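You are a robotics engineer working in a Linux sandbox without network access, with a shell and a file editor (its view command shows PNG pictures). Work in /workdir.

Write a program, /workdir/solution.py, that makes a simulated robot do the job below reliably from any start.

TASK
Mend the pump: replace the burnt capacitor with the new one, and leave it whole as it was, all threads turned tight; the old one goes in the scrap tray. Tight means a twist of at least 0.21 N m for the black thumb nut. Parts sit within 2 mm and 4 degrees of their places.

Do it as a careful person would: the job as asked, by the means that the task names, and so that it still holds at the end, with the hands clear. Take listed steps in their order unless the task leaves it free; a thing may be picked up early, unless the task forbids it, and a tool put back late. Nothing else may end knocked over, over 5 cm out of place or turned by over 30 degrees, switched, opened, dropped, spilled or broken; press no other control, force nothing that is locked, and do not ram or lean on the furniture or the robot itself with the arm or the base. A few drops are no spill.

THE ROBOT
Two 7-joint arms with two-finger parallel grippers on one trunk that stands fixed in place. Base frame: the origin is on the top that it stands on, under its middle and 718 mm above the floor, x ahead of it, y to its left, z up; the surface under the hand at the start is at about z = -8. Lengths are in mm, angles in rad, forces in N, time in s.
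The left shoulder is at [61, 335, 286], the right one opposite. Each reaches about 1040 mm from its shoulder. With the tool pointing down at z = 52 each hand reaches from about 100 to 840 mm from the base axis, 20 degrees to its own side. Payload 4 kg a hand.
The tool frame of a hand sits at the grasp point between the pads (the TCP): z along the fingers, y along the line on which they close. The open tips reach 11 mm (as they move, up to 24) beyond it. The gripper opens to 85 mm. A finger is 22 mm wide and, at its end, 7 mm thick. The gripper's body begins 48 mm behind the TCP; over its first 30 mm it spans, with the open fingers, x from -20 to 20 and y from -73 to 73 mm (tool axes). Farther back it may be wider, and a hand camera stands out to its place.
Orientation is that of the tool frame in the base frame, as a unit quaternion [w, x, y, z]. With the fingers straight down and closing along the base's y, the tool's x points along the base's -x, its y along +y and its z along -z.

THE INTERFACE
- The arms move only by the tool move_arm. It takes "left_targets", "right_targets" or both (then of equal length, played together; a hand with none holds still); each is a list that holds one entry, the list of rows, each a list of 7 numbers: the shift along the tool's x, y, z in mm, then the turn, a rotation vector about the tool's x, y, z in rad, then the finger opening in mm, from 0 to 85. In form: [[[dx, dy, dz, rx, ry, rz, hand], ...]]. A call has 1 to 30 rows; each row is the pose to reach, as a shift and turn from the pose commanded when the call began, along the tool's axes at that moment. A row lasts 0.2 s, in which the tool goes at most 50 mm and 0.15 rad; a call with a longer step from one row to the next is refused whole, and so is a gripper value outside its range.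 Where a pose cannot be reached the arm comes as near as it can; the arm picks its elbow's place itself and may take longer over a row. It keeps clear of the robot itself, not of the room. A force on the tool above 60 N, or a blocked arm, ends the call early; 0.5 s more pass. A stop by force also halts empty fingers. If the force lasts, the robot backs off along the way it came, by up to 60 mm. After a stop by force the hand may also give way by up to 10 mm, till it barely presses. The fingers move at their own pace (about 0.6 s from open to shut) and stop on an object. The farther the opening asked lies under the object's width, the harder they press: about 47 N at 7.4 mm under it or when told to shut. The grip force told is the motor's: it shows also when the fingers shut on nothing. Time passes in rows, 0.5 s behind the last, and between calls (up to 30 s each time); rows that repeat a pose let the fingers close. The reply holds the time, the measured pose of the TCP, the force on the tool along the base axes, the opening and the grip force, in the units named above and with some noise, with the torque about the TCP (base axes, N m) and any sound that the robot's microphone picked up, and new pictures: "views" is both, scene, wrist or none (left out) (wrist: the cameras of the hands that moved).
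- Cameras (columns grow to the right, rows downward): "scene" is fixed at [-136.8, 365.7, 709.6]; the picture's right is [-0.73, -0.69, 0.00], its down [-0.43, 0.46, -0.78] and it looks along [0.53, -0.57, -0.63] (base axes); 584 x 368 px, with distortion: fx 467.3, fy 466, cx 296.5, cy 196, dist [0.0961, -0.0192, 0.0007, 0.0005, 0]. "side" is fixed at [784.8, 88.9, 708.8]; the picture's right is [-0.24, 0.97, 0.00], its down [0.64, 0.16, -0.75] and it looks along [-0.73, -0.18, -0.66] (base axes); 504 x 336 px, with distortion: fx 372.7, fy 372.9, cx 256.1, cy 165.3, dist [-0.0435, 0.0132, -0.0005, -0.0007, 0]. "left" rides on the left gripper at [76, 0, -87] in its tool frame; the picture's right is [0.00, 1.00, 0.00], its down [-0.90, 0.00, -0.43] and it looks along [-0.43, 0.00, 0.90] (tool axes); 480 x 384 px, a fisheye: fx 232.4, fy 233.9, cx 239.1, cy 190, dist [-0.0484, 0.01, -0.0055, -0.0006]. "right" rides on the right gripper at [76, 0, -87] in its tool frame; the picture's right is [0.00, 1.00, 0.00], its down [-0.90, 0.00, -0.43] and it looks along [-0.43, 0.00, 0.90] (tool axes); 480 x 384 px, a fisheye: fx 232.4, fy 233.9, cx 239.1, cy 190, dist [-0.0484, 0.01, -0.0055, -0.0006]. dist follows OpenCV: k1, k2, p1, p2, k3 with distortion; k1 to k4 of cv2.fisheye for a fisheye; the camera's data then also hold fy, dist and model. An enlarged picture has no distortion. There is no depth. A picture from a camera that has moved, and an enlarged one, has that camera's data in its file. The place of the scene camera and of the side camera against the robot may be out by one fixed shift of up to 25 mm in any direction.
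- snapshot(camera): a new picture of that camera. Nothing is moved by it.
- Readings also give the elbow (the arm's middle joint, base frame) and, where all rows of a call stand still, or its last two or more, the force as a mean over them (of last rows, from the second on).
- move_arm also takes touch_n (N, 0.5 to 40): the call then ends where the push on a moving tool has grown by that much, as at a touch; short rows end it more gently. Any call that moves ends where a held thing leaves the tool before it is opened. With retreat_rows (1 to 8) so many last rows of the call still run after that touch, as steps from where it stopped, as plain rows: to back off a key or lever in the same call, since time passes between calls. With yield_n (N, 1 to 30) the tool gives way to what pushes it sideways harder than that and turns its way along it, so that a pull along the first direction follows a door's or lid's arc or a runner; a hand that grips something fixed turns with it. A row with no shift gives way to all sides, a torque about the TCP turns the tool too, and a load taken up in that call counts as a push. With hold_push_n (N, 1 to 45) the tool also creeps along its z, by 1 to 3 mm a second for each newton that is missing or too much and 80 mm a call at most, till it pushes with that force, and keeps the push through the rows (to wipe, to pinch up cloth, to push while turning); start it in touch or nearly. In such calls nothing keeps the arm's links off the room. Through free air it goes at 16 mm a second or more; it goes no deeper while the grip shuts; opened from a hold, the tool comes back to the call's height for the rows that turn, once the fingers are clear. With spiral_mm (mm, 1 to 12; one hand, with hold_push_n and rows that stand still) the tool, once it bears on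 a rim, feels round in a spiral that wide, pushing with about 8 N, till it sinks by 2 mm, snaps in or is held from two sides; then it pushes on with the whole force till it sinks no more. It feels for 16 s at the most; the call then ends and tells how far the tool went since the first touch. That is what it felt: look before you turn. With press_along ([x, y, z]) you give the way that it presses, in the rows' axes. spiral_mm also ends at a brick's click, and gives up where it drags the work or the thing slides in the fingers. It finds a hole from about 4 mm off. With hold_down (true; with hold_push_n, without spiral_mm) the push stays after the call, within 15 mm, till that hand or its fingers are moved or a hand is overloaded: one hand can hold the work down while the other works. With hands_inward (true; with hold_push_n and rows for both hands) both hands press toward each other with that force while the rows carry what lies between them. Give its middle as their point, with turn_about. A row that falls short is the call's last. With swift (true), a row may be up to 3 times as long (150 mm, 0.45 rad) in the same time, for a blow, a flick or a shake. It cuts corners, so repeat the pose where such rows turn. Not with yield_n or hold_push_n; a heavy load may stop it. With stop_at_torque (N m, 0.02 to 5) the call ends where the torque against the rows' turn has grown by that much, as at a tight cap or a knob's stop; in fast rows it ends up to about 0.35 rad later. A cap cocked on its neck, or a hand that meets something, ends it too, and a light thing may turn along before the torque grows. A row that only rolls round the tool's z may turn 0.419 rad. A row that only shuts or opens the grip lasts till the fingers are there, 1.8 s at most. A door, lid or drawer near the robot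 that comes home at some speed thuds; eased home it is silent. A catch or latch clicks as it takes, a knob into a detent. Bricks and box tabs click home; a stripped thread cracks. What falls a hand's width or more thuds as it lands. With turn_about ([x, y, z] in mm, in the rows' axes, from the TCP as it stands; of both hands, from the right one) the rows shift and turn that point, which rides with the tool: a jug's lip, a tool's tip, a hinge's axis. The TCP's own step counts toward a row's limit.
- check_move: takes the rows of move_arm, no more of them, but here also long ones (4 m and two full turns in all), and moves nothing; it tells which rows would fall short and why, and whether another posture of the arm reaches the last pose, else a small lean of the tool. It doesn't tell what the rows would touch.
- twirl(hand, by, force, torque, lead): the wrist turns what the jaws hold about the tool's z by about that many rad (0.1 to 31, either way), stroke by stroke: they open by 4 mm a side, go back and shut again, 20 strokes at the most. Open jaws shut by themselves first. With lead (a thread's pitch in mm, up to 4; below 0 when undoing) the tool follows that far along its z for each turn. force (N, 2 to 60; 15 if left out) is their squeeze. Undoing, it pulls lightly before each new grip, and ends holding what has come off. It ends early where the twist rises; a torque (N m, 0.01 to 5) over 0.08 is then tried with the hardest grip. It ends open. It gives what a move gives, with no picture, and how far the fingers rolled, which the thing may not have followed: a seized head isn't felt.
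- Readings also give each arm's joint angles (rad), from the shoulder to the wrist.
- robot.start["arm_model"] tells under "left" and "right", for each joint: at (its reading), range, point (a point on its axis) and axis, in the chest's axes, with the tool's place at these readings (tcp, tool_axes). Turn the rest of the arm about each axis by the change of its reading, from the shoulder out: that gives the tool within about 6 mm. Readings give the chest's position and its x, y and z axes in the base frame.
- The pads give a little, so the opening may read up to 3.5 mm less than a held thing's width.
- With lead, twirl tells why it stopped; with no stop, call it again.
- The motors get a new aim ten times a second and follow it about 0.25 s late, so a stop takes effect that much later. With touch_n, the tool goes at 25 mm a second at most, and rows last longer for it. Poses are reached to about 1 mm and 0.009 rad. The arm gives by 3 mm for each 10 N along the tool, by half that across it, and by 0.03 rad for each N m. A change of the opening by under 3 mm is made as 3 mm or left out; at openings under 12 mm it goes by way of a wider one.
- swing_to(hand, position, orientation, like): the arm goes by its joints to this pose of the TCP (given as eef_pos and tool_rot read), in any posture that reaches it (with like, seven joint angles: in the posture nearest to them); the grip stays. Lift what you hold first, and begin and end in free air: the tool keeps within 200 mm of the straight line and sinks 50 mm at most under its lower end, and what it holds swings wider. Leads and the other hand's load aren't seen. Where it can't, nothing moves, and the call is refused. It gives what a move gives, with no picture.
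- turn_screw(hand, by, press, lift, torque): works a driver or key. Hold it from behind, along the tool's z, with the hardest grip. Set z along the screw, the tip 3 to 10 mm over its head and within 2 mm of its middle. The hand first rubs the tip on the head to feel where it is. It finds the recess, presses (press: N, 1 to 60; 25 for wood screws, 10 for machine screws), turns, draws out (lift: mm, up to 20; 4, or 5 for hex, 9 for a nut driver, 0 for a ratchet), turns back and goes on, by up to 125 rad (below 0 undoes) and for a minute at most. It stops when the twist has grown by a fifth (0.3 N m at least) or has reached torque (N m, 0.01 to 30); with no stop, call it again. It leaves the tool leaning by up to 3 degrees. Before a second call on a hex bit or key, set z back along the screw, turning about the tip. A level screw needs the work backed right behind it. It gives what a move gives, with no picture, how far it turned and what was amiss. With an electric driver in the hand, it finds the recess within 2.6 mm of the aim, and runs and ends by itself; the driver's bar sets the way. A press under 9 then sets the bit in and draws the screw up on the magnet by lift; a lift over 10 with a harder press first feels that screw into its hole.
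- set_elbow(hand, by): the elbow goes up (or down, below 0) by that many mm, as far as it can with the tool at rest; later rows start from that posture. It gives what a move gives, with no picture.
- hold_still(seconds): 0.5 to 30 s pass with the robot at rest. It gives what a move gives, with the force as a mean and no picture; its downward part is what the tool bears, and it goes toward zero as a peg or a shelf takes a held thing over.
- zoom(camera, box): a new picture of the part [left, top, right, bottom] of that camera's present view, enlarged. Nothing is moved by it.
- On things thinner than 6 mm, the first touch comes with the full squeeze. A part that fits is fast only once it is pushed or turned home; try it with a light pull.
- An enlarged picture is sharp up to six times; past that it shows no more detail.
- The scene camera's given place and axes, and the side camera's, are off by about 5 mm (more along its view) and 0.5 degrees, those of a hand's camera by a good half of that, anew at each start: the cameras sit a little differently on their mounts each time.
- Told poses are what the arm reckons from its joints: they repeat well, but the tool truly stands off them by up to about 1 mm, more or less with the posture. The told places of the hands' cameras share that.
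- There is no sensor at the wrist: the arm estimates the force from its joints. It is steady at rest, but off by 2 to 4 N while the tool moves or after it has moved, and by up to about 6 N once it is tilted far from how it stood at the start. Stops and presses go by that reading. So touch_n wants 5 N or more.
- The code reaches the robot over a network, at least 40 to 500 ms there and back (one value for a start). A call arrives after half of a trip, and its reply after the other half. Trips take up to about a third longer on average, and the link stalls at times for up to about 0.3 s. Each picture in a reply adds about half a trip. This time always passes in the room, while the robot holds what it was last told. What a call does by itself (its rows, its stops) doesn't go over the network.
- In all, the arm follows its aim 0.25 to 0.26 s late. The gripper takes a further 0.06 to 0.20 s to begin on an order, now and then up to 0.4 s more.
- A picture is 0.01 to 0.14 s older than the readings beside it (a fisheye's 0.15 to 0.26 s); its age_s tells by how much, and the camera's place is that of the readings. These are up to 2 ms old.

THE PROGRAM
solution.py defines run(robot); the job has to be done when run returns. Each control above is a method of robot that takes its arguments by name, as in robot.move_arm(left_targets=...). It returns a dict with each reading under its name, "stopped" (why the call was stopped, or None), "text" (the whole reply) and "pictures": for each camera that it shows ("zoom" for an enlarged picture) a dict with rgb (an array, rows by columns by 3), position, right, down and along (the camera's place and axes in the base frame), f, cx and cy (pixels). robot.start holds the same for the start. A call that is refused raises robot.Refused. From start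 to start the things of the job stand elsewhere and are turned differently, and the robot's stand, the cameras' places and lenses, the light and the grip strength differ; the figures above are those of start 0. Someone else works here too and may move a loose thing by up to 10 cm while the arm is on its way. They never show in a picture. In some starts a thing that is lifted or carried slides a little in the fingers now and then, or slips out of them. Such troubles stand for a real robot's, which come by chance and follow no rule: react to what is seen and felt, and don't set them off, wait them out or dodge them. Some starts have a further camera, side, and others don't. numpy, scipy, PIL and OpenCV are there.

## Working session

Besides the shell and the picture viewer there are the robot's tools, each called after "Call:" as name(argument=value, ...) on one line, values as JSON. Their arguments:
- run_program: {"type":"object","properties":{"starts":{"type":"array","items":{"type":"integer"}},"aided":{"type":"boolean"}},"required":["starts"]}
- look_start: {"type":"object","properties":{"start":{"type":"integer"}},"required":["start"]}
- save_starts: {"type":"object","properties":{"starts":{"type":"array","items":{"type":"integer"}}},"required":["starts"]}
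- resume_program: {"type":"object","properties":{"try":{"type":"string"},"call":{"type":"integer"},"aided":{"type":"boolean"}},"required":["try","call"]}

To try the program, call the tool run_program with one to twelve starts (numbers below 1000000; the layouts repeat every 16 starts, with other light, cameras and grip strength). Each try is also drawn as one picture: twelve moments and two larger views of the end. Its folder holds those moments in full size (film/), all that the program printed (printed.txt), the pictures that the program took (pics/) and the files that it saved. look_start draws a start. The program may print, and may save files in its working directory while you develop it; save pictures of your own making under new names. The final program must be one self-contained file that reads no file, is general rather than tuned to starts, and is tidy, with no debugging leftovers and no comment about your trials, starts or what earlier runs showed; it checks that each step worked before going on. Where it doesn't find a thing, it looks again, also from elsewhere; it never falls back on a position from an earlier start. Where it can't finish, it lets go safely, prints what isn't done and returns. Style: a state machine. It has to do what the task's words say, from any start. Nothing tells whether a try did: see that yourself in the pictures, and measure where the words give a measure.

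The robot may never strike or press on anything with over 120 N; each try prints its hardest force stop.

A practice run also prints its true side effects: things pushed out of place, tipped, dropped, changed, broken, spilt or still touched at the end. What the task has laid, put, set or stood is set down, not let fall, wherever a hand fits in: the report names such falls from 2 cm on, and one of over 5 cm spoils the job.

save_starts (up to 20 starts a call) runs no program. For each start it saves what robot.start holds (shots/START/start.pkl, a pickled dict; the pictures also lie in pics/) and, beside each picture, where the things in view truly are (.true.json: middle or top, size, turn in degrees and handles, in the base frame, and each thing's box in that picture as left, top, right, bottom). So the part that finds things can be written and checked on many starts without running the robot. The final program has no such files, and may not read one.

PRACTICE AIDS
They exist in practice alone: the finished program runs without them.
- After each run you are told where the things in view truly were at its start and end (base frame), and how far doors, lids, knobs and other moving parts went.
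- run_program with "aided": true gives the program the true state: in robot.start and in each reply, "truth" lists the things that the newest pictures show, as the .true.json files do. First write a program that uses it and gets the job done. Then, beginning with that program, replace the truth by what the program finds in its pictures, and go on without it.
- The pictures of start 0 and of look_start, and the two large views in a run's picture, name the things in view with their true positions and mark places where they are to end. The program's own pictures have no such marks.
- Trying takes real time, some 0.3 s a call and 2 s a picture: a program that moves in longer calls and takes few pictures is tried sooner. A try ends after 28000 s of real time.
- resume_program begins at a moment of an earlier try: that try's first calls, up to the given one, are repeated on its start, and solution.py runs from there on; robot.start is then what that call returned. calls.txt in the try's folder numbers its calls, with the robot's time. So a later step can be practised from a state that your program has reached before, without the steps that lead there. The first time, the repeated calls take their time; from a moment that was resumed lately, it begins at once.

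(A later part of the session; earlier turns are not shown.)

```bash
cd /workdir && cat src/10_geom.py src/20_arm.py src/30_motion.py
```

```text
import collections
import contextlib
import copy
import functools
import itertools
import math

import cv2
import numpy as np
from scipy import ndimage
from scipy.optimize import least_squares
from scipy.sparse.csgraph import dijkstra
from scipy.spatial.transform import Rotation
from scipy.stats import qmc

HANDS = ("left", "right")
X, Y, Z = np.eye(3)


class Trouble(Exception):
    """A step did not work out; the state machine decides what comes next."""


class Barred(Trouble):
    """An arm cannot get where it is needed."""


class Missing(Trouble):
    def __init__(self, name):
        super().__init__(f"the {name} is not where it was")
        self.name = name


# ---------------------------------------------------------------- geometry

def unit(v):
    v = np.asarray(v, float)
    return v / (np.linalg.norm(v, axis=-1, keepdims=True) + 1e-12)


def turn(vector):
    return Rotation.from_rotvec(vector).as_matrix()


def turn_vector(matrix):
    return Rotation.from_matrix(matrix).as_rotvec()


def quaternion(T):
    return np.roll(Rotation.from_matrix(T[:3, :3]).as_quat(), 1).tolist()


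def wrap(angle, period=2 * math.pi):
    return (angle + period / 2) % period - period / 2


def heading(angle):
    return np.array([math.cos(angle), math.sin(angle), 0.0])


def bearing(v):
    return math.atan2(v[1], v[0])


def pose(position=(0, 0, 0), axes=np.eye(3)):
    T = np.eye(4)
    T[:3, :3], T[:3, 3] = axes, position
    return T


def shift(x=0.0, y=0.0, z=0.0):
    return pose((x, y, z))


def spin(vector):
    return pose(axes=turn(vector))


def frame(position, z, x):
    """The pose with this z axis whose x axis is as near to x as can be."""
    z = unit(z)
    y = unit(np.cross(z, x))
    return pose(position, np.column_stack([np.cross(y, z), y, z]))


def upright(position, yaw):
    return frame(position, Z, heading(yaw))


def downward(position, yaw):
    """A tool pose with the fingers down and the camera on the side that yaw names."""
    return frame(position, -Z, heading(yaw))


def inverse(T):
    return pose(-T[:3, :3].T @ T[:3, 3], T[:3, :3].T)


def apply(T, points):
    return np.asarray(points, float) @ T[:3, :3].T + T[:3, 3]


def nudged(T, step):
    """T moved by a shift and a rotation vector along its own axes."""
    return T @ pose(step[:3], turn(step[3:6]))


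def gap(A, B):
    """The distance and the angle between two poses."""
    return np.linalg.norm(A[:3, 3] - B[:3, 3]), np.linalg.norm(turn_vector(A[:3, :3].T @ B[:3, :3]))


def line(A, B, step=40.0, angle=0.13):
    """The poses after A on the straight way to B."""
    D = inverse(A) @ B
    whole = np.r_[D[:3, 3], turn_vector(D[:3, :3])]
    n = max(1, math.ceil(np.linalg.norm(whole[:3]) / step), math.ceil(np.linalg.norm(whole[3:]) / angle))
    return [nudged(A, whole * i / n) for i in range(1, n + 1)]


def ring(radius, z=0.0, n=40):
    return np.array([radius * heading(a) + z * Z for a in np.arange(n) * 2 * math.pi / n])


def oblong(middle, length, width):
    return middle + np.array([(-1, -1, 0), (1, -1, 0), (1, 1, 0), (-1, 1, 0)]) * (length / 2, width / 2, 0)


class Solid:
    """A box (three half sizes) or a cylinder along z (radius, half length)."""

    def __init__(self, T, *half):
        self.to_own, self.half = inverse(T), np.array(half, float)

    def distance(self, points):
        p = np.abs(apply(self.to_own, points))
        if len(self.half) == 2:
            p = np.stack([np.hypot(p[..., 0], p[..., 1]), p[..., 2]], -1)
        p = p - self.half
        return np.linalg.norm(np.maximum(p, 0), axis=-1) + np.minimum(p.max(-1), 0)


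def rod(a, b, radius):
    a, b = np.array(a, float), np.array(b, float)
    return Solid(frame((a + b) / 2, b - a, [0.6, 0.7, 0.1]), radius, np.linalg.norm(b - a) / 2)


# ---------------------------------------------------------------- the robot's own shape

MAST = [rod((0, 0, -20), (0, 0, 85), 48), Solid(shift(-15, 0, 92), 88, 34, 16),
        rod((0, 0, 90), (-270, 0, 1100), 22)]


def finger_reach(opening):
    """How far the finger tips stand out beyond the TCP."""
    return 24.0 - 13.0 * (opening / 85.0) ** 2.4


def hand_balls(openings):
    """The hand, at one opening or at several at once, as balls (x, y, z, radius) in the tool frame."""
    balls = []
    for side in (-1, 1):
        for opening in np.unique(np.round(openings)):
            y, tip = opening / 2, finger_reach(opening)
            balls += [(x, side * (y + 3.5), tip - z, 4.5) for x in (-7, 0, 7) for z in (4.5, 12, 20)]
            balls += [(x, side * (y + 7), tip - 31, 8) for x in (-5, 5)]
            balls += [(x, side * (y + 15), tip - 46, 13) for x in (-5, 5)]
            balls += [(0, side * (31 + 0.55 * y), -58, 19)]
        balls += [(0, side * 44, -78, 20), (0, side * 20, -68, 21), (62, side * 26, -158, 24)]
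    balls += [(0, 0, z, 44) for z in (-112, -150)] + [(0, 0, z, 47) for z in (-195, -240, -300)]
    balls += [(84, 0, -102, 25), (60, 0, -158, 27), (-56, 0, -100, 24)]
    return np.array(balls, float)


class Chain:
    """Forward and inverse kinematics of one arm, for many postures at a time."""

    def __init__(self, model, chest):
        self.at, self.range = np.array(model["at"]), np.array(model["range"])
        self.point, self.axis = apply(chest, model["point"]), unit(model["axis"]) @ chest[:3, :3].T
        tool = np.array(model["tool_axes"])
        self.tool = chest @ frame(model["tcp"], tool[2], tool[0])
        self.sense = np.sign(self.axis[6] @ self.tool[:3, 2])
        self.cross = np.cross(np.eye(3), self.axis[:, None, :])
        self.shoulder = np.r_[self.point[0, :2], self.point[1, 2]]

    def forward(self, q):
        """The tool poses, and each joint's point and axis."""
        d = (np.atleast_2d(q) - self.at)[..., None, None]
        steps = np.eye(3) + np.sin(d) * self.cross + (1 - np.cos(d)) * (self.cross @ self.cross)
        T = np.tile(np.eye(4), (len(d), 1, 1))
        points, axes = np.zeros((2, len(d), 7, 3))
        for i in range(7):
            points[:, i] = T[:, :3, :3] @ self.point[i] + T[:, :3, 3]
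            axes[:, i] = T[:, :3, :3] @ self.axis[i]
            T[:, :3, :3] = T[:, :3, :3] @ steps[:, i]
            T[:, :3, 3] = points[:, i] - T[:, :3, :3] @ self.point[i]
        return T @ self.tool, points, axes

    def solve(self, targets, seed=None):
        """Elbow-up postures for the tool poses, and the room (rad) left to the nearest joint's end."""
        targets = np.array(targets).reshape(-1, 4, 4)
        q = self.first_guess(targets) if seed is None else np.zeros((len(targets), 7)) + seed
        free = [0, 1, 3, 4, 5, 6]
        for _ in range(14):
            T, points, axes = self.forward(q)
            miss = np.c_[(targets[:, :3, 3] - T[:, :3, 3]) / 300,
                         turn_vector(targets[:, :3, :3] @ T[:, :3, :3].transpose(0, 2, 1))]
            J = np.concatenate([np.cross(axes, T[:, None, :3, 3] - points) / 300, axes], -1)[:, free]
            dq = np.linalg.solve(J @ J.transpose(0, 2, 1) + 1e-4 * np.eye(6), J @ miss[..., None])[..., 0]
            q[:, free] += dq / np.maximum(1, np.abs(dq).max(1, keepdims=True) / 0.6)
            if np.abs(miss).max() < 1e-4:
                break
        if seed is None:
            q = wrap(q)
        room = np.minimum(q - self.range[:, 0], self.range[:, 1] - q)
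        room[:, 3] = np.minimum(room[:, 3] * 2, q[:, 3] - 0.25)
        room[:, 5] = np.minimum(room[:, 5], q[:, 5] - 0.1)
        return q, np.where(np.abs(miss).max(1) < 2e-3, room.min(1), -1.0)

    def first_guess(self, targets):
        links = np.linalg.norm([self.point[3] - self.point[1], self.point[5] - self.point[3]], axis=1)
        wrist = targets[:, :3, 3] - np.linalg.norm(self.tool[:3, 3] - self.point[5]) * targets[:, :3, 2] - self.shoulder
        reach = np.linalg.norm(wrist, axis=1)
        q = np.zeros((len(targets), 7))
        q[:, 0] = np.arctan2(wrist[:, 1], wrist[:, 0]) * self.axis[0, 2]
        q[:, 3] = np.arccos(np.clip((reach ** 2 - links @ links) / (2 * links.prod()), -0.95, 0.99))
        q[:, 1] = np.arccos(wrist[:, 2] / reach) - np.arctan2(links[1] * np.sin(q[:, 3]),
                                                              links[0] + links[1] * np.cos(q[:, 3]))
        for joint, moved, wanted in ((4, 5, None), (5, 6, targets[:, :3, 2]), (6, None, targets[:, :3, 0])):
            T, points, axes = self.forward(q)
            about = axes[:, joint]
            if joint == 4:
                now, wanted = axes[:, 5], np.cross(T[:, :3, 2], targets[:, :3, 2])
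            else:
                now = T[:, :3, 2 if joint == 5 else 0]
            q[:, joint] = np.arctan2((np.cross(now, wanted) * about).sum(1), (now * wanted).sum(1))
        return q

    def balls(self, q, opening, load=()):
        """The hand, what it holds and the arm as balls in the base frame, and how many belong to the hand."""
        T, p, _ = self.forward(q)
        own = np.vstack([hand_balls(opening), np.reshape(load, (-1, 4))])
        hand = own[:, :3] @ T[:, :3, :3].transpose(0, 2, 1) + T[:, None, :3, 3]
        links = [(5, 3, t, 47) for t in np.linspace(0, 1, 6)] + [(3, 1, t, 50) for t in np.linspace(0, 1, 8)]
        arm = np.stack([p[:, a] + (p[:, b] - p[:, a]) * t for a, b, t, _ in links], 1)
        column = np.tile(self.shoulder - np.outer(np.arange(1, 6) * 55.0, Z), (len(T), 1, 1))
        return (np.concatenate([hand, arm, column], 1),
                np.r_[own[:, 3], [link[3] for link in links], [52] * 5], len(own))



# ---------------------------------------------------------------- moving

class Rig:
    """The robot with its latest readings, its two arms and what is known to stand in their way."""

    def __init__(self, robot):
        self.robot, self.readings = robot, dict(robot.start)
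        self.table = 0.0
        self.solids, self.heard = {}, []
        self.whim, self.dice = 0.0, np.random.default_rng(0)      # after a failure, choices vary and margins shrink
        chest = pose(robot.start["chest position"], np.array(robot.start["chest axes"]).T)
        self.arms = [Arm(self, name, Chain(robot.start["arm_model"][name], chest)) for name in HANDS]
        self.arms[0].other, self.arms[1].other = self.arms[1], self.arms[0]

    def call(self, control, **arguments):
        try:
            reply = getattr(self.robot, control)(**arguments)
        except self.robot.Refused as refusal:
            raise Trouble(f"{control} was refused: {refusal}") from None
        self.readings.update(reply)
        self.heard += [text for text in reply["text"].splitlines() if text.startswith("heard")]
        return reply

    def has_heard(self, sound):
        return any(sound in text for text in self.heard)

    def distance(self, points, ignore=()):
        """From each point to the nearest thing on the table."""
        return np.min([np.full(np.shape(points)[:-1], 1e3)]
                      + [solid.distance(points) for name, solids in self.solids.items() if name not in ignore
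                         for solid in solids], axis=0)


class Arm:
    def __init__(self, rig, name, chain):
        self.rig, self.name, self.chain, self.other = rig, name, chain, None
        self.side = 1 if name == "left" else -1
        self.opening = min(85.0, self.width)
        self.holds, self.grasp, self.held_width, self.load = None, None, 0.0, ()
        self.aim, self.berth = self.pose, np.array([380, 560 * self.side, 420])
        self.resting = chain.solve(downward(self.berth, 0))[0][0]
        self.eye = Eye(self, rig.readings["pictures"][name])

    def reading(self, what):
        return np.array(self.rig.readings[f"{self.name}_{what}"], float)

    @property
    def pose(self):
        return pose(self.reading("eef_pos"), Rotation.from_quat(np.roll(self.reading("tool_rot"), -1)).as_matrix())

    @property
    def joints(self):
        return self.reading("joint angles")

    @property
    def width(self):
        return float(self.reading("grip_width"))

    @property
    def squeezes(self):
        return self.reading("finger_force") > 5 and self.width > 8

    @property
    def posture(self):
        """The elbow-up posture for the present pose."""
        q, room = self.chain.solve(self.pose)
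        q[0, 6] = self.joints[6] + wrap(q[0, 6] - self.joints[6])
        return q[0] if room[0] > -1 else self.joints

    @property
    def wound(self):
        """Left to itself, the elbow swings out and down as the hand moves and rolls."""
        return np.abs(self.joints - self.posture).max() > 0.6

    @contextlib.contextmanager
    def supposed_at(self, T, opening):
        """For planning ahead: meanwhile the arm counts as standing there."""
        readings = self.rig.readings
        self.rig.readings = {**readings, f"{self.name}_joint angles": self.chain.solve(T)[0][0],
                             f"{self.name}_eef_pos": T[:3, 3], f"{self.name}_tool_rot": quaternion(T),
                             f"{self.name}_grip_width": opening}
        try:
            yield
        finally:
            self.rig.readings = readings

    def balls(self, resting=False):
        centres, radii, _ = self.chain.balls(self.resting if resting else self.joints, self.width, self.load)
        return centres[0], radii

    def gaps(self, q, opening, ignore=(), other=True):
        """For each posture, the least distance to the table and its things, and that to the rest of the robot.

        The robot's own parts count a little nearer than they are. With other=False the other arm is taken
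        to be at rest."""
        centres, radii, n = self.chain.balls(q, opening, self.load)
        hand, links, link_radii = centres[:, :n], centres[:, :n + 14], radii[:n + 14]
        sway, margins = np.r_[np.zeros(n), np.linspace(0, 60, 6)], np.r_[np.full(n, 5), np.full(14, 12)]
        above = hand[..., 2] - radii[:n] - self.rig.table
        things = [self.rig.distance(centres[:, :n + 6], ignore) - radii[:n + 6] - sway,
                  np.where((above > -1) & (radii[:n] < 16), 1e3, above) if "table" in ignore else above]
        robot = [ball_gaps(links, link_radii, *self.other.balls(not other)) - 10,
                 ball_gaps(hand, radii[:n], centres[:, n + 9:], radii[n + 9:]) - 12]
        robot += [solid.distance(links) - link_radii - margins for solid in MAST]
        return np.hstack(things).min(1), np.hstack(robot).min(1)

    def clearance(self, *arguments):
        return np.minimum(*self.gaps(*arguments))

    def rate(self, poses, opening, ignore=(), back=60.0, other=False):
        """How good each tool pose is, by the joints' room and the clearance there and that far back; -inf if unfit."""
        poses = np.reshape(poses, (-1, 4, 4))
        q, room = self.chain.solve(poses)
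        rating, fit = np.full(len(poses), -np.inf), np.flatnonzero(room > 0.03)
        if len(fit):
            q_back, room_back = self.chain.solve(poses[fit] @ shift(z=-back), q[fit])
            room = np.minimum(room[fit], room_back)
            free = np.minimum(*(self.clearance(p, opening, ignore, other) for p in (q[fit], q_back)))
            free += min(4.0, 0.4 * self.rig.whim)
            rating[fit] = np.where((room > 0.03) & (free > 0), 0, -np.inf) + 10 * np.log(np.clip(room / 0.5, 0.01, 1))
            rating[fit] += 8 * np.log(np.clip((free + 2) / 27, 0.01, 1)) - 0.5 * np.abs(q[fit, 6] - self.joints[6])
            rating[fit] -= 6 * np.clip(np.abs(q[fit, 0]) - 1.2, 0, None)
        return rating

    def ranked(self, poses, opening, costs=0.0, ignore=(), back=60.0, other=False):
        """The fit ones of the tool poses, the best first."""
        rating = self.rate(poses, opening, ignore, back, other) - costs
        rating += self.rig.whim * self.rig.dice.random(len(rating))
        if not np.any(rating > -np.inf):
            raise Barred(f"the {self.name} hand finds no room there")
        return np.reshape(poses, (-1, 4, 4))[[i for i in np.argsort(-rating) if rating[i] > -np.inf]]

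    def act(self, control, **arguments):
        """One of the robot's own manoeuvres."""
        reply = self.rig.call(control, hand=self.name, **arguments)
        self.aim = self.pose
        if control == "twirl":
            self.opening = min(85.0, self.width)
        return reply

    def play(self, poses, opening=None, **options):
        """Runs through the poses, and tells why the robot stopped, if it did."""
        if opening is not None:
            self.opening = float(np.clip(opening, 0, 85))
        for first in range(0, len(poses), 30):
            part = poses[first:first + 30]
            moves = [inverse(self.aim) @ T for T in part]
            rows = [[*map(float, D[:3, 3]), *map(float, turn_vector(D[:3, :3])), self.opening] for D in moves]
            reply = self.rig.call("move_arm", **{f"{self.name}_targets": [rows]}, **options)
            stop = reply["stopped"] or ("out of reach" if "out of reach" in reply["text"] else None)
            adrift = gap(self.pose, part[-1])[0] > 3 + np.linalg.norm(self.reading("wrist_force"))
            self.aim = self.pose if stop or adrift or "hold_push_n" in options else part[-1]
            if self.holds and self.width < self.held_width - 3:
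                raise Trouble(f"the {self.holds} slipped out of the {self.name} hand")
            if stop:
                return stop
        return None

    def go(self, T, opening=None, step=40.0, within=None):
        """Straight to the pose; with within (mm), corrected until it reads that near."""
        stop = self.play(line(self.aim, T, step), opening)
        for _ in range(2 if within else 0):
            distance, angle = gap(self.pose, T)
            if stop or distance + 30 * angle < within + 0.1:
                break
            stop = self.play([self.aim @ inverse(self.pose) @ T] * 2)
        if stop:
            raise Trouble(f"the {self.name} arm stopped short: {stop}")

    def advance(self, distance, step=40.0):
        self.go(self.aim @ shift(z=distance), step=step)

    def rise(self, distance, step=40.0):
        self.go(shift(z=distance) @ self.aim, step=step)

    def grip(self, opening):
        self.play([self.aim], opening)

    def feel(self, T, step=1.2, force=7.0):
        """Slowly toward the pose; tells whether the tool met something on the way."""
        stop = self.play(line(self.aim, T @ inverse(self.pose) @ self.aim, step), touch_n=force)
        if stop and "as was asked" not in stop:
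            raise Trouble(f"the {self.name} arm stopped short: {stop}")
        return bool(stop)

    def meets(self, T, force=10.0):
        """Feels its way to the pose more briskly. The force reading jumps at times, so a touch has to come twice."""
        return self.feel(T, 5, force) and self.feel(T, 5, force)

    def tug(self):
        """Tells by a light pull whether the load sits fast."""
        before, height = self.aim, self.pose[2, 3]
        self.go(shift(z=4.5) @ before, step=1.0)
        fast = self.pose[2, 3] < height + 3
        self.go(before, step=2)
        return fast

    def peck(self, T, start, end):
        """Feels down from one height over the tool pose to the other, and tells where the tool then stands."""
        self.go(shift(z=start) @ T, step=15, within=0.4)
        self.feel(shift(z=end) @ T, 1.0, 12)
        return self.pose[:3, 3]

    def seat(self, T, rim, sunk, doubt):
        """Pecks round the tool pose T, at which the load is home, until the load sinks to that height over it.

        Where it misses, it stands at the height of the rim; doubt is how far off T may be to the side."""
        grid = np.mgrid[-4:4.1:0.25, -4:4.1:0.25].transpose(1, 2, 0)
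        chance, height = np.exp(-(grid ** 2).sum(-1) / (2 * doubt ** 2)), rim
        for _ in range(10):
            spot = shift(*grid.reshape(-1, 2)[ndimage.gaussian_filter(chance, 2.4).argmax()]) @ T
            *miss, height = self.peck(spot, height + 3, sunk - 10) - T[:3, 3]
            if height < sunk:
                return
            chance *= 1 - 0.8 * np.exp(-(np.linalg.norm(grid - miss, axis=-1) / 0.9) ** 4)
            self.rise(height + 5 - self.aim[2, 3] + T[2, 3])
            if height > rim + 5:
                break
        raise Trouble(f"the {self.holds} does not go in")

    def press(self, height, force, sound):
        """Pushes straight down with up to that force, until the sound comes or the tool is at that height.

        The arm gives to the side as well, so the aim is put right as the force grows."""
        start = self.pose
        for _ in range(16):
            missing, sunk = force - self.reading("wrist_force")[2], start[2, 3] - self.pose[2, 3]
            if missing < 2 or self.pose[2, 3] < height or self.rig.has_heard(sound):
                break
            deeper = shift(z=-sunk - min(5.0, 0.45 * missing)) @ start
            if self.play(line(self.aim, deeper @ inverse(self.pose) @ self.aim, 1.5)):
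                break
        self.go(self.pose, step=5)

    def lift_elbow(self, ignore=()):
        wanted, T = self.posture, self.aim
        if not self.wound or abs(wanted[6]) > 3.0:
            return
        things, robot = self.gaps(np.linspace(self.joints, wanted, 12), self.width, ignore)
        if things.min() > min(15, things[0] - 3) and robot.min() > min(0, robot[0] - 10):
            with contextlib.suppress(Trouble):
                self.act("swing_to", position=T[:3, 3].tolist(), orientation=quaternion(T), like=wanted.tolist())
                self.aim = T

    def waypoints(self, here, goal):
        """The two postures, those above and behind them, and some high over the middle of the table."""
        ends = self.chain.forward([here, goal])[0]
        near = [shift(z=max(25, height + self.rig.table - T[2, 3])) @ T for height in (150, 220, 300, 380) for T in ends]
        q, room = self.chain.solve([*near, *ends @ shift(z=-90)], np.tile([here, goal], (5, 1)))
        hubs = self.chain.solve([downward((x, y * self.side, 420), 0) for x in (190, 330, 450) for y in (-150, 100, 400)])[0]
        hubs[:, 6] = (here[6] + goal[6]) / 2
        stops = np.vstack([q[room > -0.5], hubs])
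        return np.vstack([here, goal, stops[np.all((stops > self.chain.range[:, 0]) & (stops < self.chain.range[:, 1]), 1)]])

    def route(self, goal, opening, ignore=()):
        """Postures from here to the goal posture that keep clear of everything, or None."""
        stops = self.waypoints(self.posture, goal)
        ends, end_gaps = self.chain.forward(stops[:2])[0], self.clearance(stops[:2], opening, ignore)

        @functools.cache
        def leg(a, b):
            path = np.linspace(stops[a], stops[b], 2 + int(np.abs(stops[b] - stops[a]).max() / 0.02))[1:]
            places = self.chain.forward(path)[0][:, :3, 3]
            wanted = np.minimum(20, np.min([g - 3 + 0.12 * np.linalg.norm(places - T[:3, 3], axis=1)
                                            for g, T in zip(end_gaps, ends)], axis=0))
            return path if np.all(self.clearance(path, opening, ignore) >= wanted) else None

        lengths = np.linalg.norm(stops[:, None] - stops, axis=-1) + 0.05
        while True:
            following, order = dijkstra(lengths, indices=1, return_predecessors=True)[1], [0]
            if following[0] < 0:
                return None
            while order[-1] != 1:
                order.append(following[order[-1]])
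            blocked = next((pair for pair in zip(order, order[1:]) if leg(*pair) is None), None)
            if blocked is None:
                return np.vstack([leg(*pair) for pair in zip(order, order[1:])])
            lengths[blocked] = lengths[blocked[::-1]] = np.inf

    def way(self, goals, opening, ignore=()):
        """The first of the goal poses that has a free way, and the postures along it."""
        goals, barred = np.reshape(goals, (-1, 4, 4)), []
        for T, goal, room in zip(goals, *self.chain.solve(goals)):
            novel = len(barred) < 12 and all(np.abs(goal - q)[:6].max() > 0.1 * len(barred) for q in barred)
            if room > 0 and novel and self.gaps(goal, opening)[1] > -8:
                path = self.route(goal, opening, ignore)
                if path is not None:
                    return T, path
                barred.append(goal)
        raise Barred(f"the {self.name} arm has no free way")

    def travel(self, goals, opening=None, within=None, ignore=()):
        """Round the obstacles, with the elbow up, to the first of the goal poses that has a free way; gives it."""
        T, path = self.way(goals, (self.width, opening or self.width), ignore)
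        poses, along = [self.aim], list(self.chain.forward(path)[0][:-1]) + [T]
        for now, ahead in zip(along, along[1:]):
            distance, angle = gap(poses[-1], ahead)
            if distance > 44 or angle > 0.135:
                poses.append(now)
        self.lift_elbow(ignore)
        for leg in np.array_split(poses[1:] + [T], 1 + len(poses) // 14):
            stop = self.play(leg, opening)
            if stop:
                raise Trouble(f"the {self.name} arm stopped on its way: {stop}")
            self.lift_elbow(ignore)
        if within:
            self.go(T, within=within)
        return T


def ball_gaps(centres, radii, others, other_radii):
    """For each ball of each posture, the gap to the nearest of the other balls."""
    square = ((centres ** 2).sum(-1)[..., None] + (others ** 2).sum(-1)[..., None, :]
              - 2 * centres @ np.swapaxes(others, -1, -2))
    return (np.sqrt(np.maximum(square, 0)) - other_radii).min(-1) - radii
```

```bash
cd /workdir && cat src/70_bench.py src/75_grasps.py
```

```text
# ---------------------------------------------------------------- finding, taking and putting things

ROLLS = np.arange(12) * math.pi / 6
CANS = ("old", "new")
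PLAIN, PLAIN_BLADES = 0.45, 0.35        # how much of a thing's edges has to be found


def lying(middle, yaw):
    """The pose of a capacitor that lies with its middle there."""
    return frame(middle, heading(yaw), Z) @ shift(z=-LOOKS["new"].middle[2])


class Bench:
    """Knows where the things are, and how the hands look at them, take them and put them down."""

    def __init__(self, robot):
        self.rig = Rig(robot)
        self.main, self.helper = self.rig.arms
        self.size = 1.0
        self.places, self.fitted = {}, {"nut", "cover", "old"}
        self.views, self.misses = [arm.eye.first for arm in self.rig.arms], []
        self.footprints = [point[:2] for foot in (0 * X, *(arm.chain.shoulder for arm in self.rig.arms))
                           for point in foot + ring(50, n=8)]

    # -- where things are

    @property
    def socket(self):
        return self.places["pump"] @ pose(SOCKET * self.size)

    def middle(self, name):
        return apply(self.places[name], LOOKS[name].middle * self.size)

    def note(self, name, T):
        self.places[name] = T
        self.rig.solids[name] = solids_of(name, T, 1.0 if name in ("tray", "block", "leaflet") else self.size)

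    def note_pump(self, T):
        for name in ("pump", "stud", *self.fitted):
            self.note(name, self.socket if name in CANS else T)

    def note_seen(self, name, T):
        if name == "pump" or name in self.fitted:
            self.note_pump(T)
        else:
            self.note(name, T)

    def note_fall(self, name, T):
        """Notes a thing that left the hand at T as lying on the table below."""
        foot = np.array([*T[:2, 3], self.rig.table])
        if name in self.fitted:
            self.note_pump(self.places["pump"])
        elif name in CANS:
            self.note(name, lying(foot + CAN_RADIUS * self.size * Z, 0))
        else:
            self.note(name, upright(foot + COVER_HEIGHT * self.size * (name == "cover") * Z, bearing(T[:3, 0])))

    def inland(self, points):
        """How far the points lie within the ring of things that are known to stand on the table."""
        hull = cv2.convexHull(np.float32(self.footprints))
        return np.array([cv2.pointPolygonTest(hull, (float(p[0]), float(p[1])), True) for p in points])

    # -- looking

    def rests(self, arm):
        return arm.ranked([downward(arm.berth, yaw) for yaw in ROLLS], 85)

    def rest(self, arm):
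        """Takes the arm out of the other's way."""
        rests = self.rests(arm)
        if gap(arm.pose, rests[0])[0] > 30:
            arm.travel(rests)

    def stances(self, point, heights, ahead=0.0):
        """Tool poses from which the camera sees the point, and what each costs."""
        poses, costs = [], []
        for yaw, height in itertools.product(ROLLS, heights):
            for lean in (0 * X, 0.35 * X, -0.35 * X, 0.35 * Y, -0.35 * Y, 0.7 * X, -0.7 * X, 0.7 * Y, -0.7 * Y):
                poses.append(downward(point, yaw) @ spin(lean) @ shift(x=-ahead, z=-height))
                costs.append(20 * np.linalg.norm(lean) + 0.08 * (height - heights[0]))
        poses = np.array(poses)
        sights = (poses @ self.main.eye.mount)[:, :3, 3] - point
        marks = point + sights[:, None] * np.linspace(0.25, 1, 10)[:, None]
        free = np.min([self.rig.distance(marks, (*CANS, "nut", "stud"))] + [s.distance(marks) for s in MAST], (0, 2))
        return poses, costs + 2 * np.clip(20 - free, 0, 35)

    def face(self, arm, point, heights=(70, 130, 200), ahead=15.0):
        """Brings the hand to where its camera sees the point."""
        poses, costs = self.stances(point, heights, ahead)
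        self.rest(arm.other)
        arm.travel(arm.ranked(poses, 85, costs, back=0), None if arm.holds else 85)

    def peer(self, arm, point, T, ahead, height):
        """The same for a hand that is to stay turned as in T; the point comes to lie ahead of the fingers."""
        poses = [pose(point, T[:3, :3]) @ shift(x=-ahead, z=-height - more) for more in (0, 40, 80)]
        self.rest(arm.other)
        try:
            arm.travel(arm.ranked(poses, arm.width, np.array([0, 8, 16]), back=0))
        except Barred:
            self.face(arm, point, (height, height + 60), ahead)

    def looker(self, point):
        """The hand that is best placed to look at the point."""
        poses, costs = self.stances(point, (70, 130, 200))
        return max(self.rig.arms, key=lambda arm: (arm.rate(poses, 85) - costs).max() - 20 * bool(arm.holds))

    def fit(self, name, views, T, spread, slack, pivot=None):
        return EdgeFit(name, views, T, self.size, spread, pivot).best(slack)

    def sightings(self, name, views, height=None):
        """Poses that the thing may have, by the oblongs in the views that nothing known hides; the likeliest first."""
        look, height = LOOKS[name], self.middle(name)[2] if height is None else height
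        ignore = self.rig.solids if height > self.rig.table + 100 else (name, "tray", "block", "nut", *CANS)
        votes = []
        for view in views:
            own = patches(view, look, height, self.size)
            rays = np.linspace(own * (1, 1, 0) + height * Z, view.pose[:3, 3], 40)
            votes.append(own[self.rig.distance(rays, ignore).min(0) > -6])
        found = []
        for T, weight in candidates(votes, height, 0.35 * look.radius):
            misses = sum(name == what and np.linalg.norm(T[:3, 3] - lead) < 20 for what, lead in self.misses)
            yaw = bearing(T[:3, 0]) + math.pi * (T[:3, 0] @ self.places.get(name, T)[:3, 0] < 0)
            if weight > 1.5 and np.hypot(*T[:2, 3]) < 900:
                found.append((weight * 0.5 ** misses, lying(T[:3, 3], yaw) if name in CANS
                              else upright(T[:3, 3], yaw) @ pose(-look.middle * self.size)))
        return [T for _, T in sorted(found, key=lambda sighting: -sighting[0])]

    def recognise(self, name, view, T):
        """The true pose of a thing that the view is to show near T, or None if it does not."""
        if name == "cover":
            cover = level_cover(view, T[2, 3], self.size, 1.5)
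            if cover is not None or "cover" in self.fitted:
                return cover
            T, found = self.fit(name, [view], T, [6, 6, 6, 0.1, 0.1, 0.1], 10)
        elif name == "pump":
            T, found = self.fit("board" if self.fitted else "socket", [view], T, [6, 6, 0.3, 1e-4, 1e-4, 0.06], 8)
        elif name == "nut":
            T, found = self.fit(name, [view], T, [6, 6, 2, 0.01, 0.01, 0.2], 10)
        elif name in CANS:
            middle = apply(T, LOOKS[name].middle * self.size)
            T = lying((*middle[:2], self.rig.table + CAN_RADIUS * self.size + 1), bearing(T[:3, 2]))
            for _ in range(2):
                T, found = self.fit(name, [view], frame(T[:3, 3], T[:3, 2], Z), [3, 6, 6, 0.2, 0.12, 1e-4], 10)
            ends = sorted((T, reversed_can(T, self.size)), key=lambda end: gap(end, view.pose)[0])
            near, far = (fit_blades([view], end, self.size)[1] for end in ends)
            T = ends[0 if 2 * near - far > 0.48 else 1]     # blades at the far end may be hidden
        else:
            return next((seen for seen in self.sightings(name, [view]) if gap(seen, T)[0] < 130), None)
        return T if found > PLAIN else None

    def see(self, arm, name):
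        """Notes just where the thing is, looking from where the hand is."""
        T = self.recognise(name, arm.eye.zoom(self.middle(name), LOOKS[name].radius), self.places[name])
        if T is None:
            raise Missing(name)
        self.note_seen(name, T)

    def see_cover(self, arm, T):
        """Looks at the cover with the hand turned as in T."""
        self.peer(arm, self.middle("cover"), T, 35 if arm.holds else 18, 75)
        self.see(arm, "cover")

    def search(self, name):
        """Looks for the thing in ever wider rings round where it was, and more closely at what may be it."""
        if name == "pump" or name in self.fitted:
            name = "cover" if "cover" in self.fitted else "pump"
        last, views, tried = self.middle(name), [], []
        for offset in (0 * X, *ring(80, n=4), *ring(180, n=7), None):
            if offset is None:
                views += self.views
            else:
                with contextlib.suppress(Barred):
                    arm = self.looker(last + offset)
                    self.face(arm, last + offset, (160, 240, 320), 40)
                    views.append(arm.eye.zoom(last + offset, 100 if name == "nut" else 140))
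            for T in self.sightings(name, views)[:3] if views else ():
                point = apply(T, LOOKS[name].middle * self.size)
                if all(np.linalg.norm(point - lead) > 15 for lead in tried):
                    tried.append(point)
                    with contextlib.suppress(Barred):
                        arm = self.looker(point)
                        self.face(arm, point, ahead=70 if arm.holds else 15)
                        T = self.recognise(name, arm.eye.zoom(point, LOOKS[name].radius + 5), T)
                        if T is not None:
                            return self.note_seen(name, T)
        raise Missing(name)

    # -- taking and putting

    def hold(self, arm, name, grasp):
        arm.holds, arm.grasp, arm.held_width = name, grasp, arm.width
        arm.load = balls_of(name, grasp, self.size)
        self.rig.solids.pop(name, None)

    def reach(self, arm, T, opening, back=50.0):
        """The open hand goes to the pose; it feels its way over the last stretch."""
        arm.travel(T @ shift(z=-back), opening, within=0.7)
        if arm.meets(T):
            raise Trouble(f"the {arm.name} hand met something on its way in")

    def take(self, arm, name, width, squeeze=85.0):
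        """Shuts the hand on the thing, which has to be about that wide."""
        arm.grip(width - squeeze)
        if not (arm.squeezes and abs(arm.width - width) < 4.5):
            raise Trouble(f"the {arm.name} hand has no proper hold of the {name}")
        self.hold(arm, name, inverse(arm.pose) @ self.places[name])

    def check_grasp(self, arm, views=()):
        """Looks how the load sits in the hand, also in the given views of it; tells whether it was plain to see."""
        roll, radius = {"nut": (0.2, 30), "cover": (0.02, 60)}.get(arm.holds, (0.05 * abs(arm.grasp[0, 2]) + 1e-4, 45))
        views = [arm.eye.zoom(apply(arm.pose, arm.load[:, :3].mean(0)), radius).within(arm.pose), *views]

        def fit(grasp, slide):
            return self.fit(arm.holds, views, grasp, [slide, 1.5, slide, 0.04, 0.04 * slide, roll], 7, np.eye(4))

        (grasp, found), (slid, plainer) = fit(arm.grasp, 3), fit(fit(arm.grasp, 6.5)[0], 2)
        if plainer > found + 0.03 and gap(slid, arm.grasp)[0] < 25:
            grasp, found = slid, plainer
        if found > PLAIN - 0.05:
            self.hold(arm, arm.holds, grasp)
        return found > PLAIN - 0.05

    def check_slide(self, arm):
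        """The same for a grasp that is known well: the look counts only if it shows that the load has slid."""
        known = arm.grasp
        self.check_grasp(arm)
        distance, angle = gap(known, arm.grasp)
        if distance < 1.5 and angle < 0.04:
            arm.grasp = known

    def let_go(self, arm, spread=12.0):
        """Opens the hand and notes where its load stays."""
        self.note(arm.holds, arm.pose @ arm.grasp)
        arm.holds, arm.load = None, ()
        arm.grip(arm.width + spread)

    def free_spots(self, arm, near, count=80):
        """The free places on the table that suit the arm best, and what each costs."""
        spots = np.array([(*(near[:2] + offset), self.rig.table)
                          for offset in np.mgrid[-390:391:30, -390:391:30].reshape(2, -1).T])
        spots = spots[self.inland(spots) > -10]
        robot = [solid.distance(spots + 50 * Z) for solid in MAST]
        robot += [np.linalg.norm((spots - each.chain.shoulder)[:, :2], axis=1) - 70 for each in self.rig.arms]
        room = np.min([self.rig.distance(spots + 15 * Z), *robot], axis=0)
        costs = (0.04 * np.linalg.norm(spots - near, axis=1) + 0.3 * np.clip(90 - room, 0, None)
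                 + 0.3 * np.clip(50 - self.inland(spots), 0, None))
        costs -= arm.rate([downward(spot + 40 * Z, 0) for spot in spots], 0, self.rig.solids, 0).clip(-25)
        best = np.argsort(costs)[:count]
        return spots[best], costs[best]

    def upside(self, arm):
        """The roll that turns a lying capacitor's held side up."""
        return inverse(frame((0, 0, 0), Z, -arm.grasp[2, :3]))

    def lower(self, arm, poses, leeway=8.0):
        """Sets the load down where the first of the tool poses with a free way puts it, and lets go once it stands."""
        T = shift(z=-45) @ arm.travel(shift(z=45) @ poses)
        if arm.meets(shift(z=leeway) @ T):
            raise Trouble(f"something is in the way of the {arm.holds}")
        if not arm.feel(shift(z=-leeway - 2) @ T):
            raise Trouble(f"the {arm.holds} finds nothing to stand on")
        self.let_go(arm)
        arm.rise(50)

    def park(self, arm, leeway=8.0):
        """Sets the load down on a free spot near the pump."""
        spots, costs = self.free_spots(arm, self.places["pump"][:3, 3])
        if arm.holds in CANS:
            rest = lying(CAN_RADIUS * self.size * Z, 0) @ self.upside(arm)
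        else:
            rest = pose(np.multiply((-COVER_MIDDLE, 0, COVER_HEIGHT), self.size * (arm.holds == "cover")))
        poses = [upright(spot, yaw) @ rest @ inverse(arm.grasp) for spot in spots for yaw in ROLLS]
        self.lower(arm, arm.ranked(poses, 85, np.repeat(costs, len(ROLLS)), ("table",), other=True)[::3], leeway)

    def back_off(self, arm):
        """Draws the hand out from among the things, a loaded one upward, and then away from the robot."""
        if not arm.holds and arm.squeezes:
            arm.grip(arm.width + 12)
        for _ in range(4):
            if arm.gaps(arm.joints, arm.width)[0] < 15:
                arm.play(line(arm.aim, shift(z=25) @ arm.aim if arm.holds else arm.aim @ shift(z=-25), 5))
        for _ in range(3):
            poses = [pose(20 * way) @ arm.aim for way in (0 * X, X, -X, Y, -Y, Z)]
            best = arm.clearance(arm.chain.solve(poses, arm.joints)[0], arm.width).clip(None, 10).round().argmax()
            if best:
                arm.play(line(arm.aim, poses[best], 5))


# ---------------------------------------------------------------- how the hands hold things

NUT_GRIP, COVER_GRIP, CAN_GRIP = 13.5, 28.0, 18.0     # how far the finger tips reach down each thing
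LEANS = (0, 0.2, -0.2, 0.35, -0.35)                  # about the line on which the fingers close


def from_above(T, size, top, grip, width, rolls, leans=(0,)):
    """Tool poses that take a thing by its top, which is a point in its own frame; and what each costs."""
    ways = np.array(list(itertools.product(rolls, leans)))
    T = T @ pose(top * size - grip * size * Z)
    poses = [T @ downward(2 * abs(lean) * Z, roll) @ spin(lean * Y) @ shift(z=-finger_reach(width * size)) for roll, lean in ways]
    return np.array(poses), 40 * np.abs(ways[:, 1]) + 3 * (ways[:, 0] != rolls[0])


def nut_grasps(T, size):
    return from_above(T, size, NUT_HEIGHT * Z, NUT_GRIP, NUT_WIDTH, ROLLS)[0]


def cover_grasps(T, size):
    return from_above(T, size, COVER_MIDDLE * X, COVER_GRIP, COVER_WIDTH, (math.pi, 0), LEANS)


def top_grasps(T, size):
    return from_above(T, size, CAN_LENGTH * Z, CAN_GRIP, 2 * CAN_RADIUS, (math.pi, 0), LEANS)


def lying_grasps(can, size, way):
    """Tool poses that take a lying capacitor, what each costs, and how wide it is between the fingers.

    The ways: "foot" is across it near the blades with the camera on their side, so that the other hand can take
    it by its top; "across" is anywhere across it; "ends" is from the blades' tips to its top."""
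    axis, radius = can[:3, 2], CAN_RADIUS * size
    width, least_depth = ((CAN_LENGTH + BLADE_LENGTH) * size, 7) if way == "ends" else (2 * radius, 3)
    if way == "foot":
        ways = [(12, -axis, lean) for lean in (0, 0.2, 0.45, 0.7)]
    else:
        places, side = ((12, 24, 36), axis) if way == "across" else ([(CAN_LENGTH - BLADE_LENGTH) / 2], np.cross(axis, Z))
        ways = itertools.product(places, (side, -side), np.linspace(-1, 1, 11 if way == "across" else 25))
    tips = oblong(finger_reach(width) * Z, 22, width + 26)
    poses, costs = [], []
    for place, camera_side, lean in ways:
        for tilt in (0,) if way == "ends" else (0, -0.2, 0.2, -0.35, 0.35):
            for depth in range(11, least_depth - 1, -2):
                T = (frame(apply(can, place * size * Z), -Z, camera_side) @ spin(tilt * X) @ spin(-lean * Y)
                     @ shift(z=depth - finger_reach(width)))
                if apply(T, tips)[:, 2].min() > can[2, 3] - radius + 2:
                    poses.append(T)
                    costs.append(10 * abs(lean - 0.1) + 20 * abs(tilt) + 0.8 * (11 - depth))
    return np.array(poses), np.array(costs), width


def tips_on(point, T):
    """The tool pose, turned as T is, at which the shut finger tips rest on the point."""
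    corners = oblong(finger_reach(0) * Z, 22, 14) @ T[:3, :3].T
    return pose(point - corners[corners[:, 2] < corners[:, 2].min() + 1].mean(0), T[:3, :3])


def presses(pump, size):
    """Tool poses at which shut finger tips hover 5 mm over the board, and what each costs.

    The nearer to the socket they press, the better they keep the pump from tipping."""
    poses, costs = [], []
    for spot in ((-6, 17), (-6, -17), (6, 16), (6, -16), (14, 0), (15, 12), (15, -12)):
        for azimuth, lean, roll in itertools.product(np.arange(-5, 6) * math.pi / 8, (0.6, 0.8, 1.0, 1.2), ROLLS[::3]):
            T = frame((0, 0, 0), -math.cos(lean) * Z - math.sin(lean) * heading(azimuth), Z) @ spin(roll * Z)
            poses.append(pump @ tips_on(size * np.array([*spot, BOARD[2]]) + 5 * Z, T))
            costs.append(0.25 * spot[0] + 0.2 * abs(spot[1]))
    return np.array(poses), np.array(costs)


def scrap_places(tray, size):
    """Poses of a capacitor whose foot is on the tray's floor, so that it lies down in the tray; and their costs."""
    points, poses, costs = np.vstack([can_points(size), *blade_points(size)]), [], []
    for lean, toward, roll in itertools.product((0.75, 0.5, 0.25), ROLLS, (0, math.pi)):
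        T = spin(toward * Z) @ shift(x=-23) @ spin(lean * Y) @ shift(z=BLADE_LENGTH) @ spin(roll * Z)
        poses.append(tray @ shift(z=3 - apply(T, points)[:, 2].min()) @ T)
        costs.append(10 * math.sin(toward) ** 2 - 20 * lean)
    return np.array(poses), np.array(costs)
```

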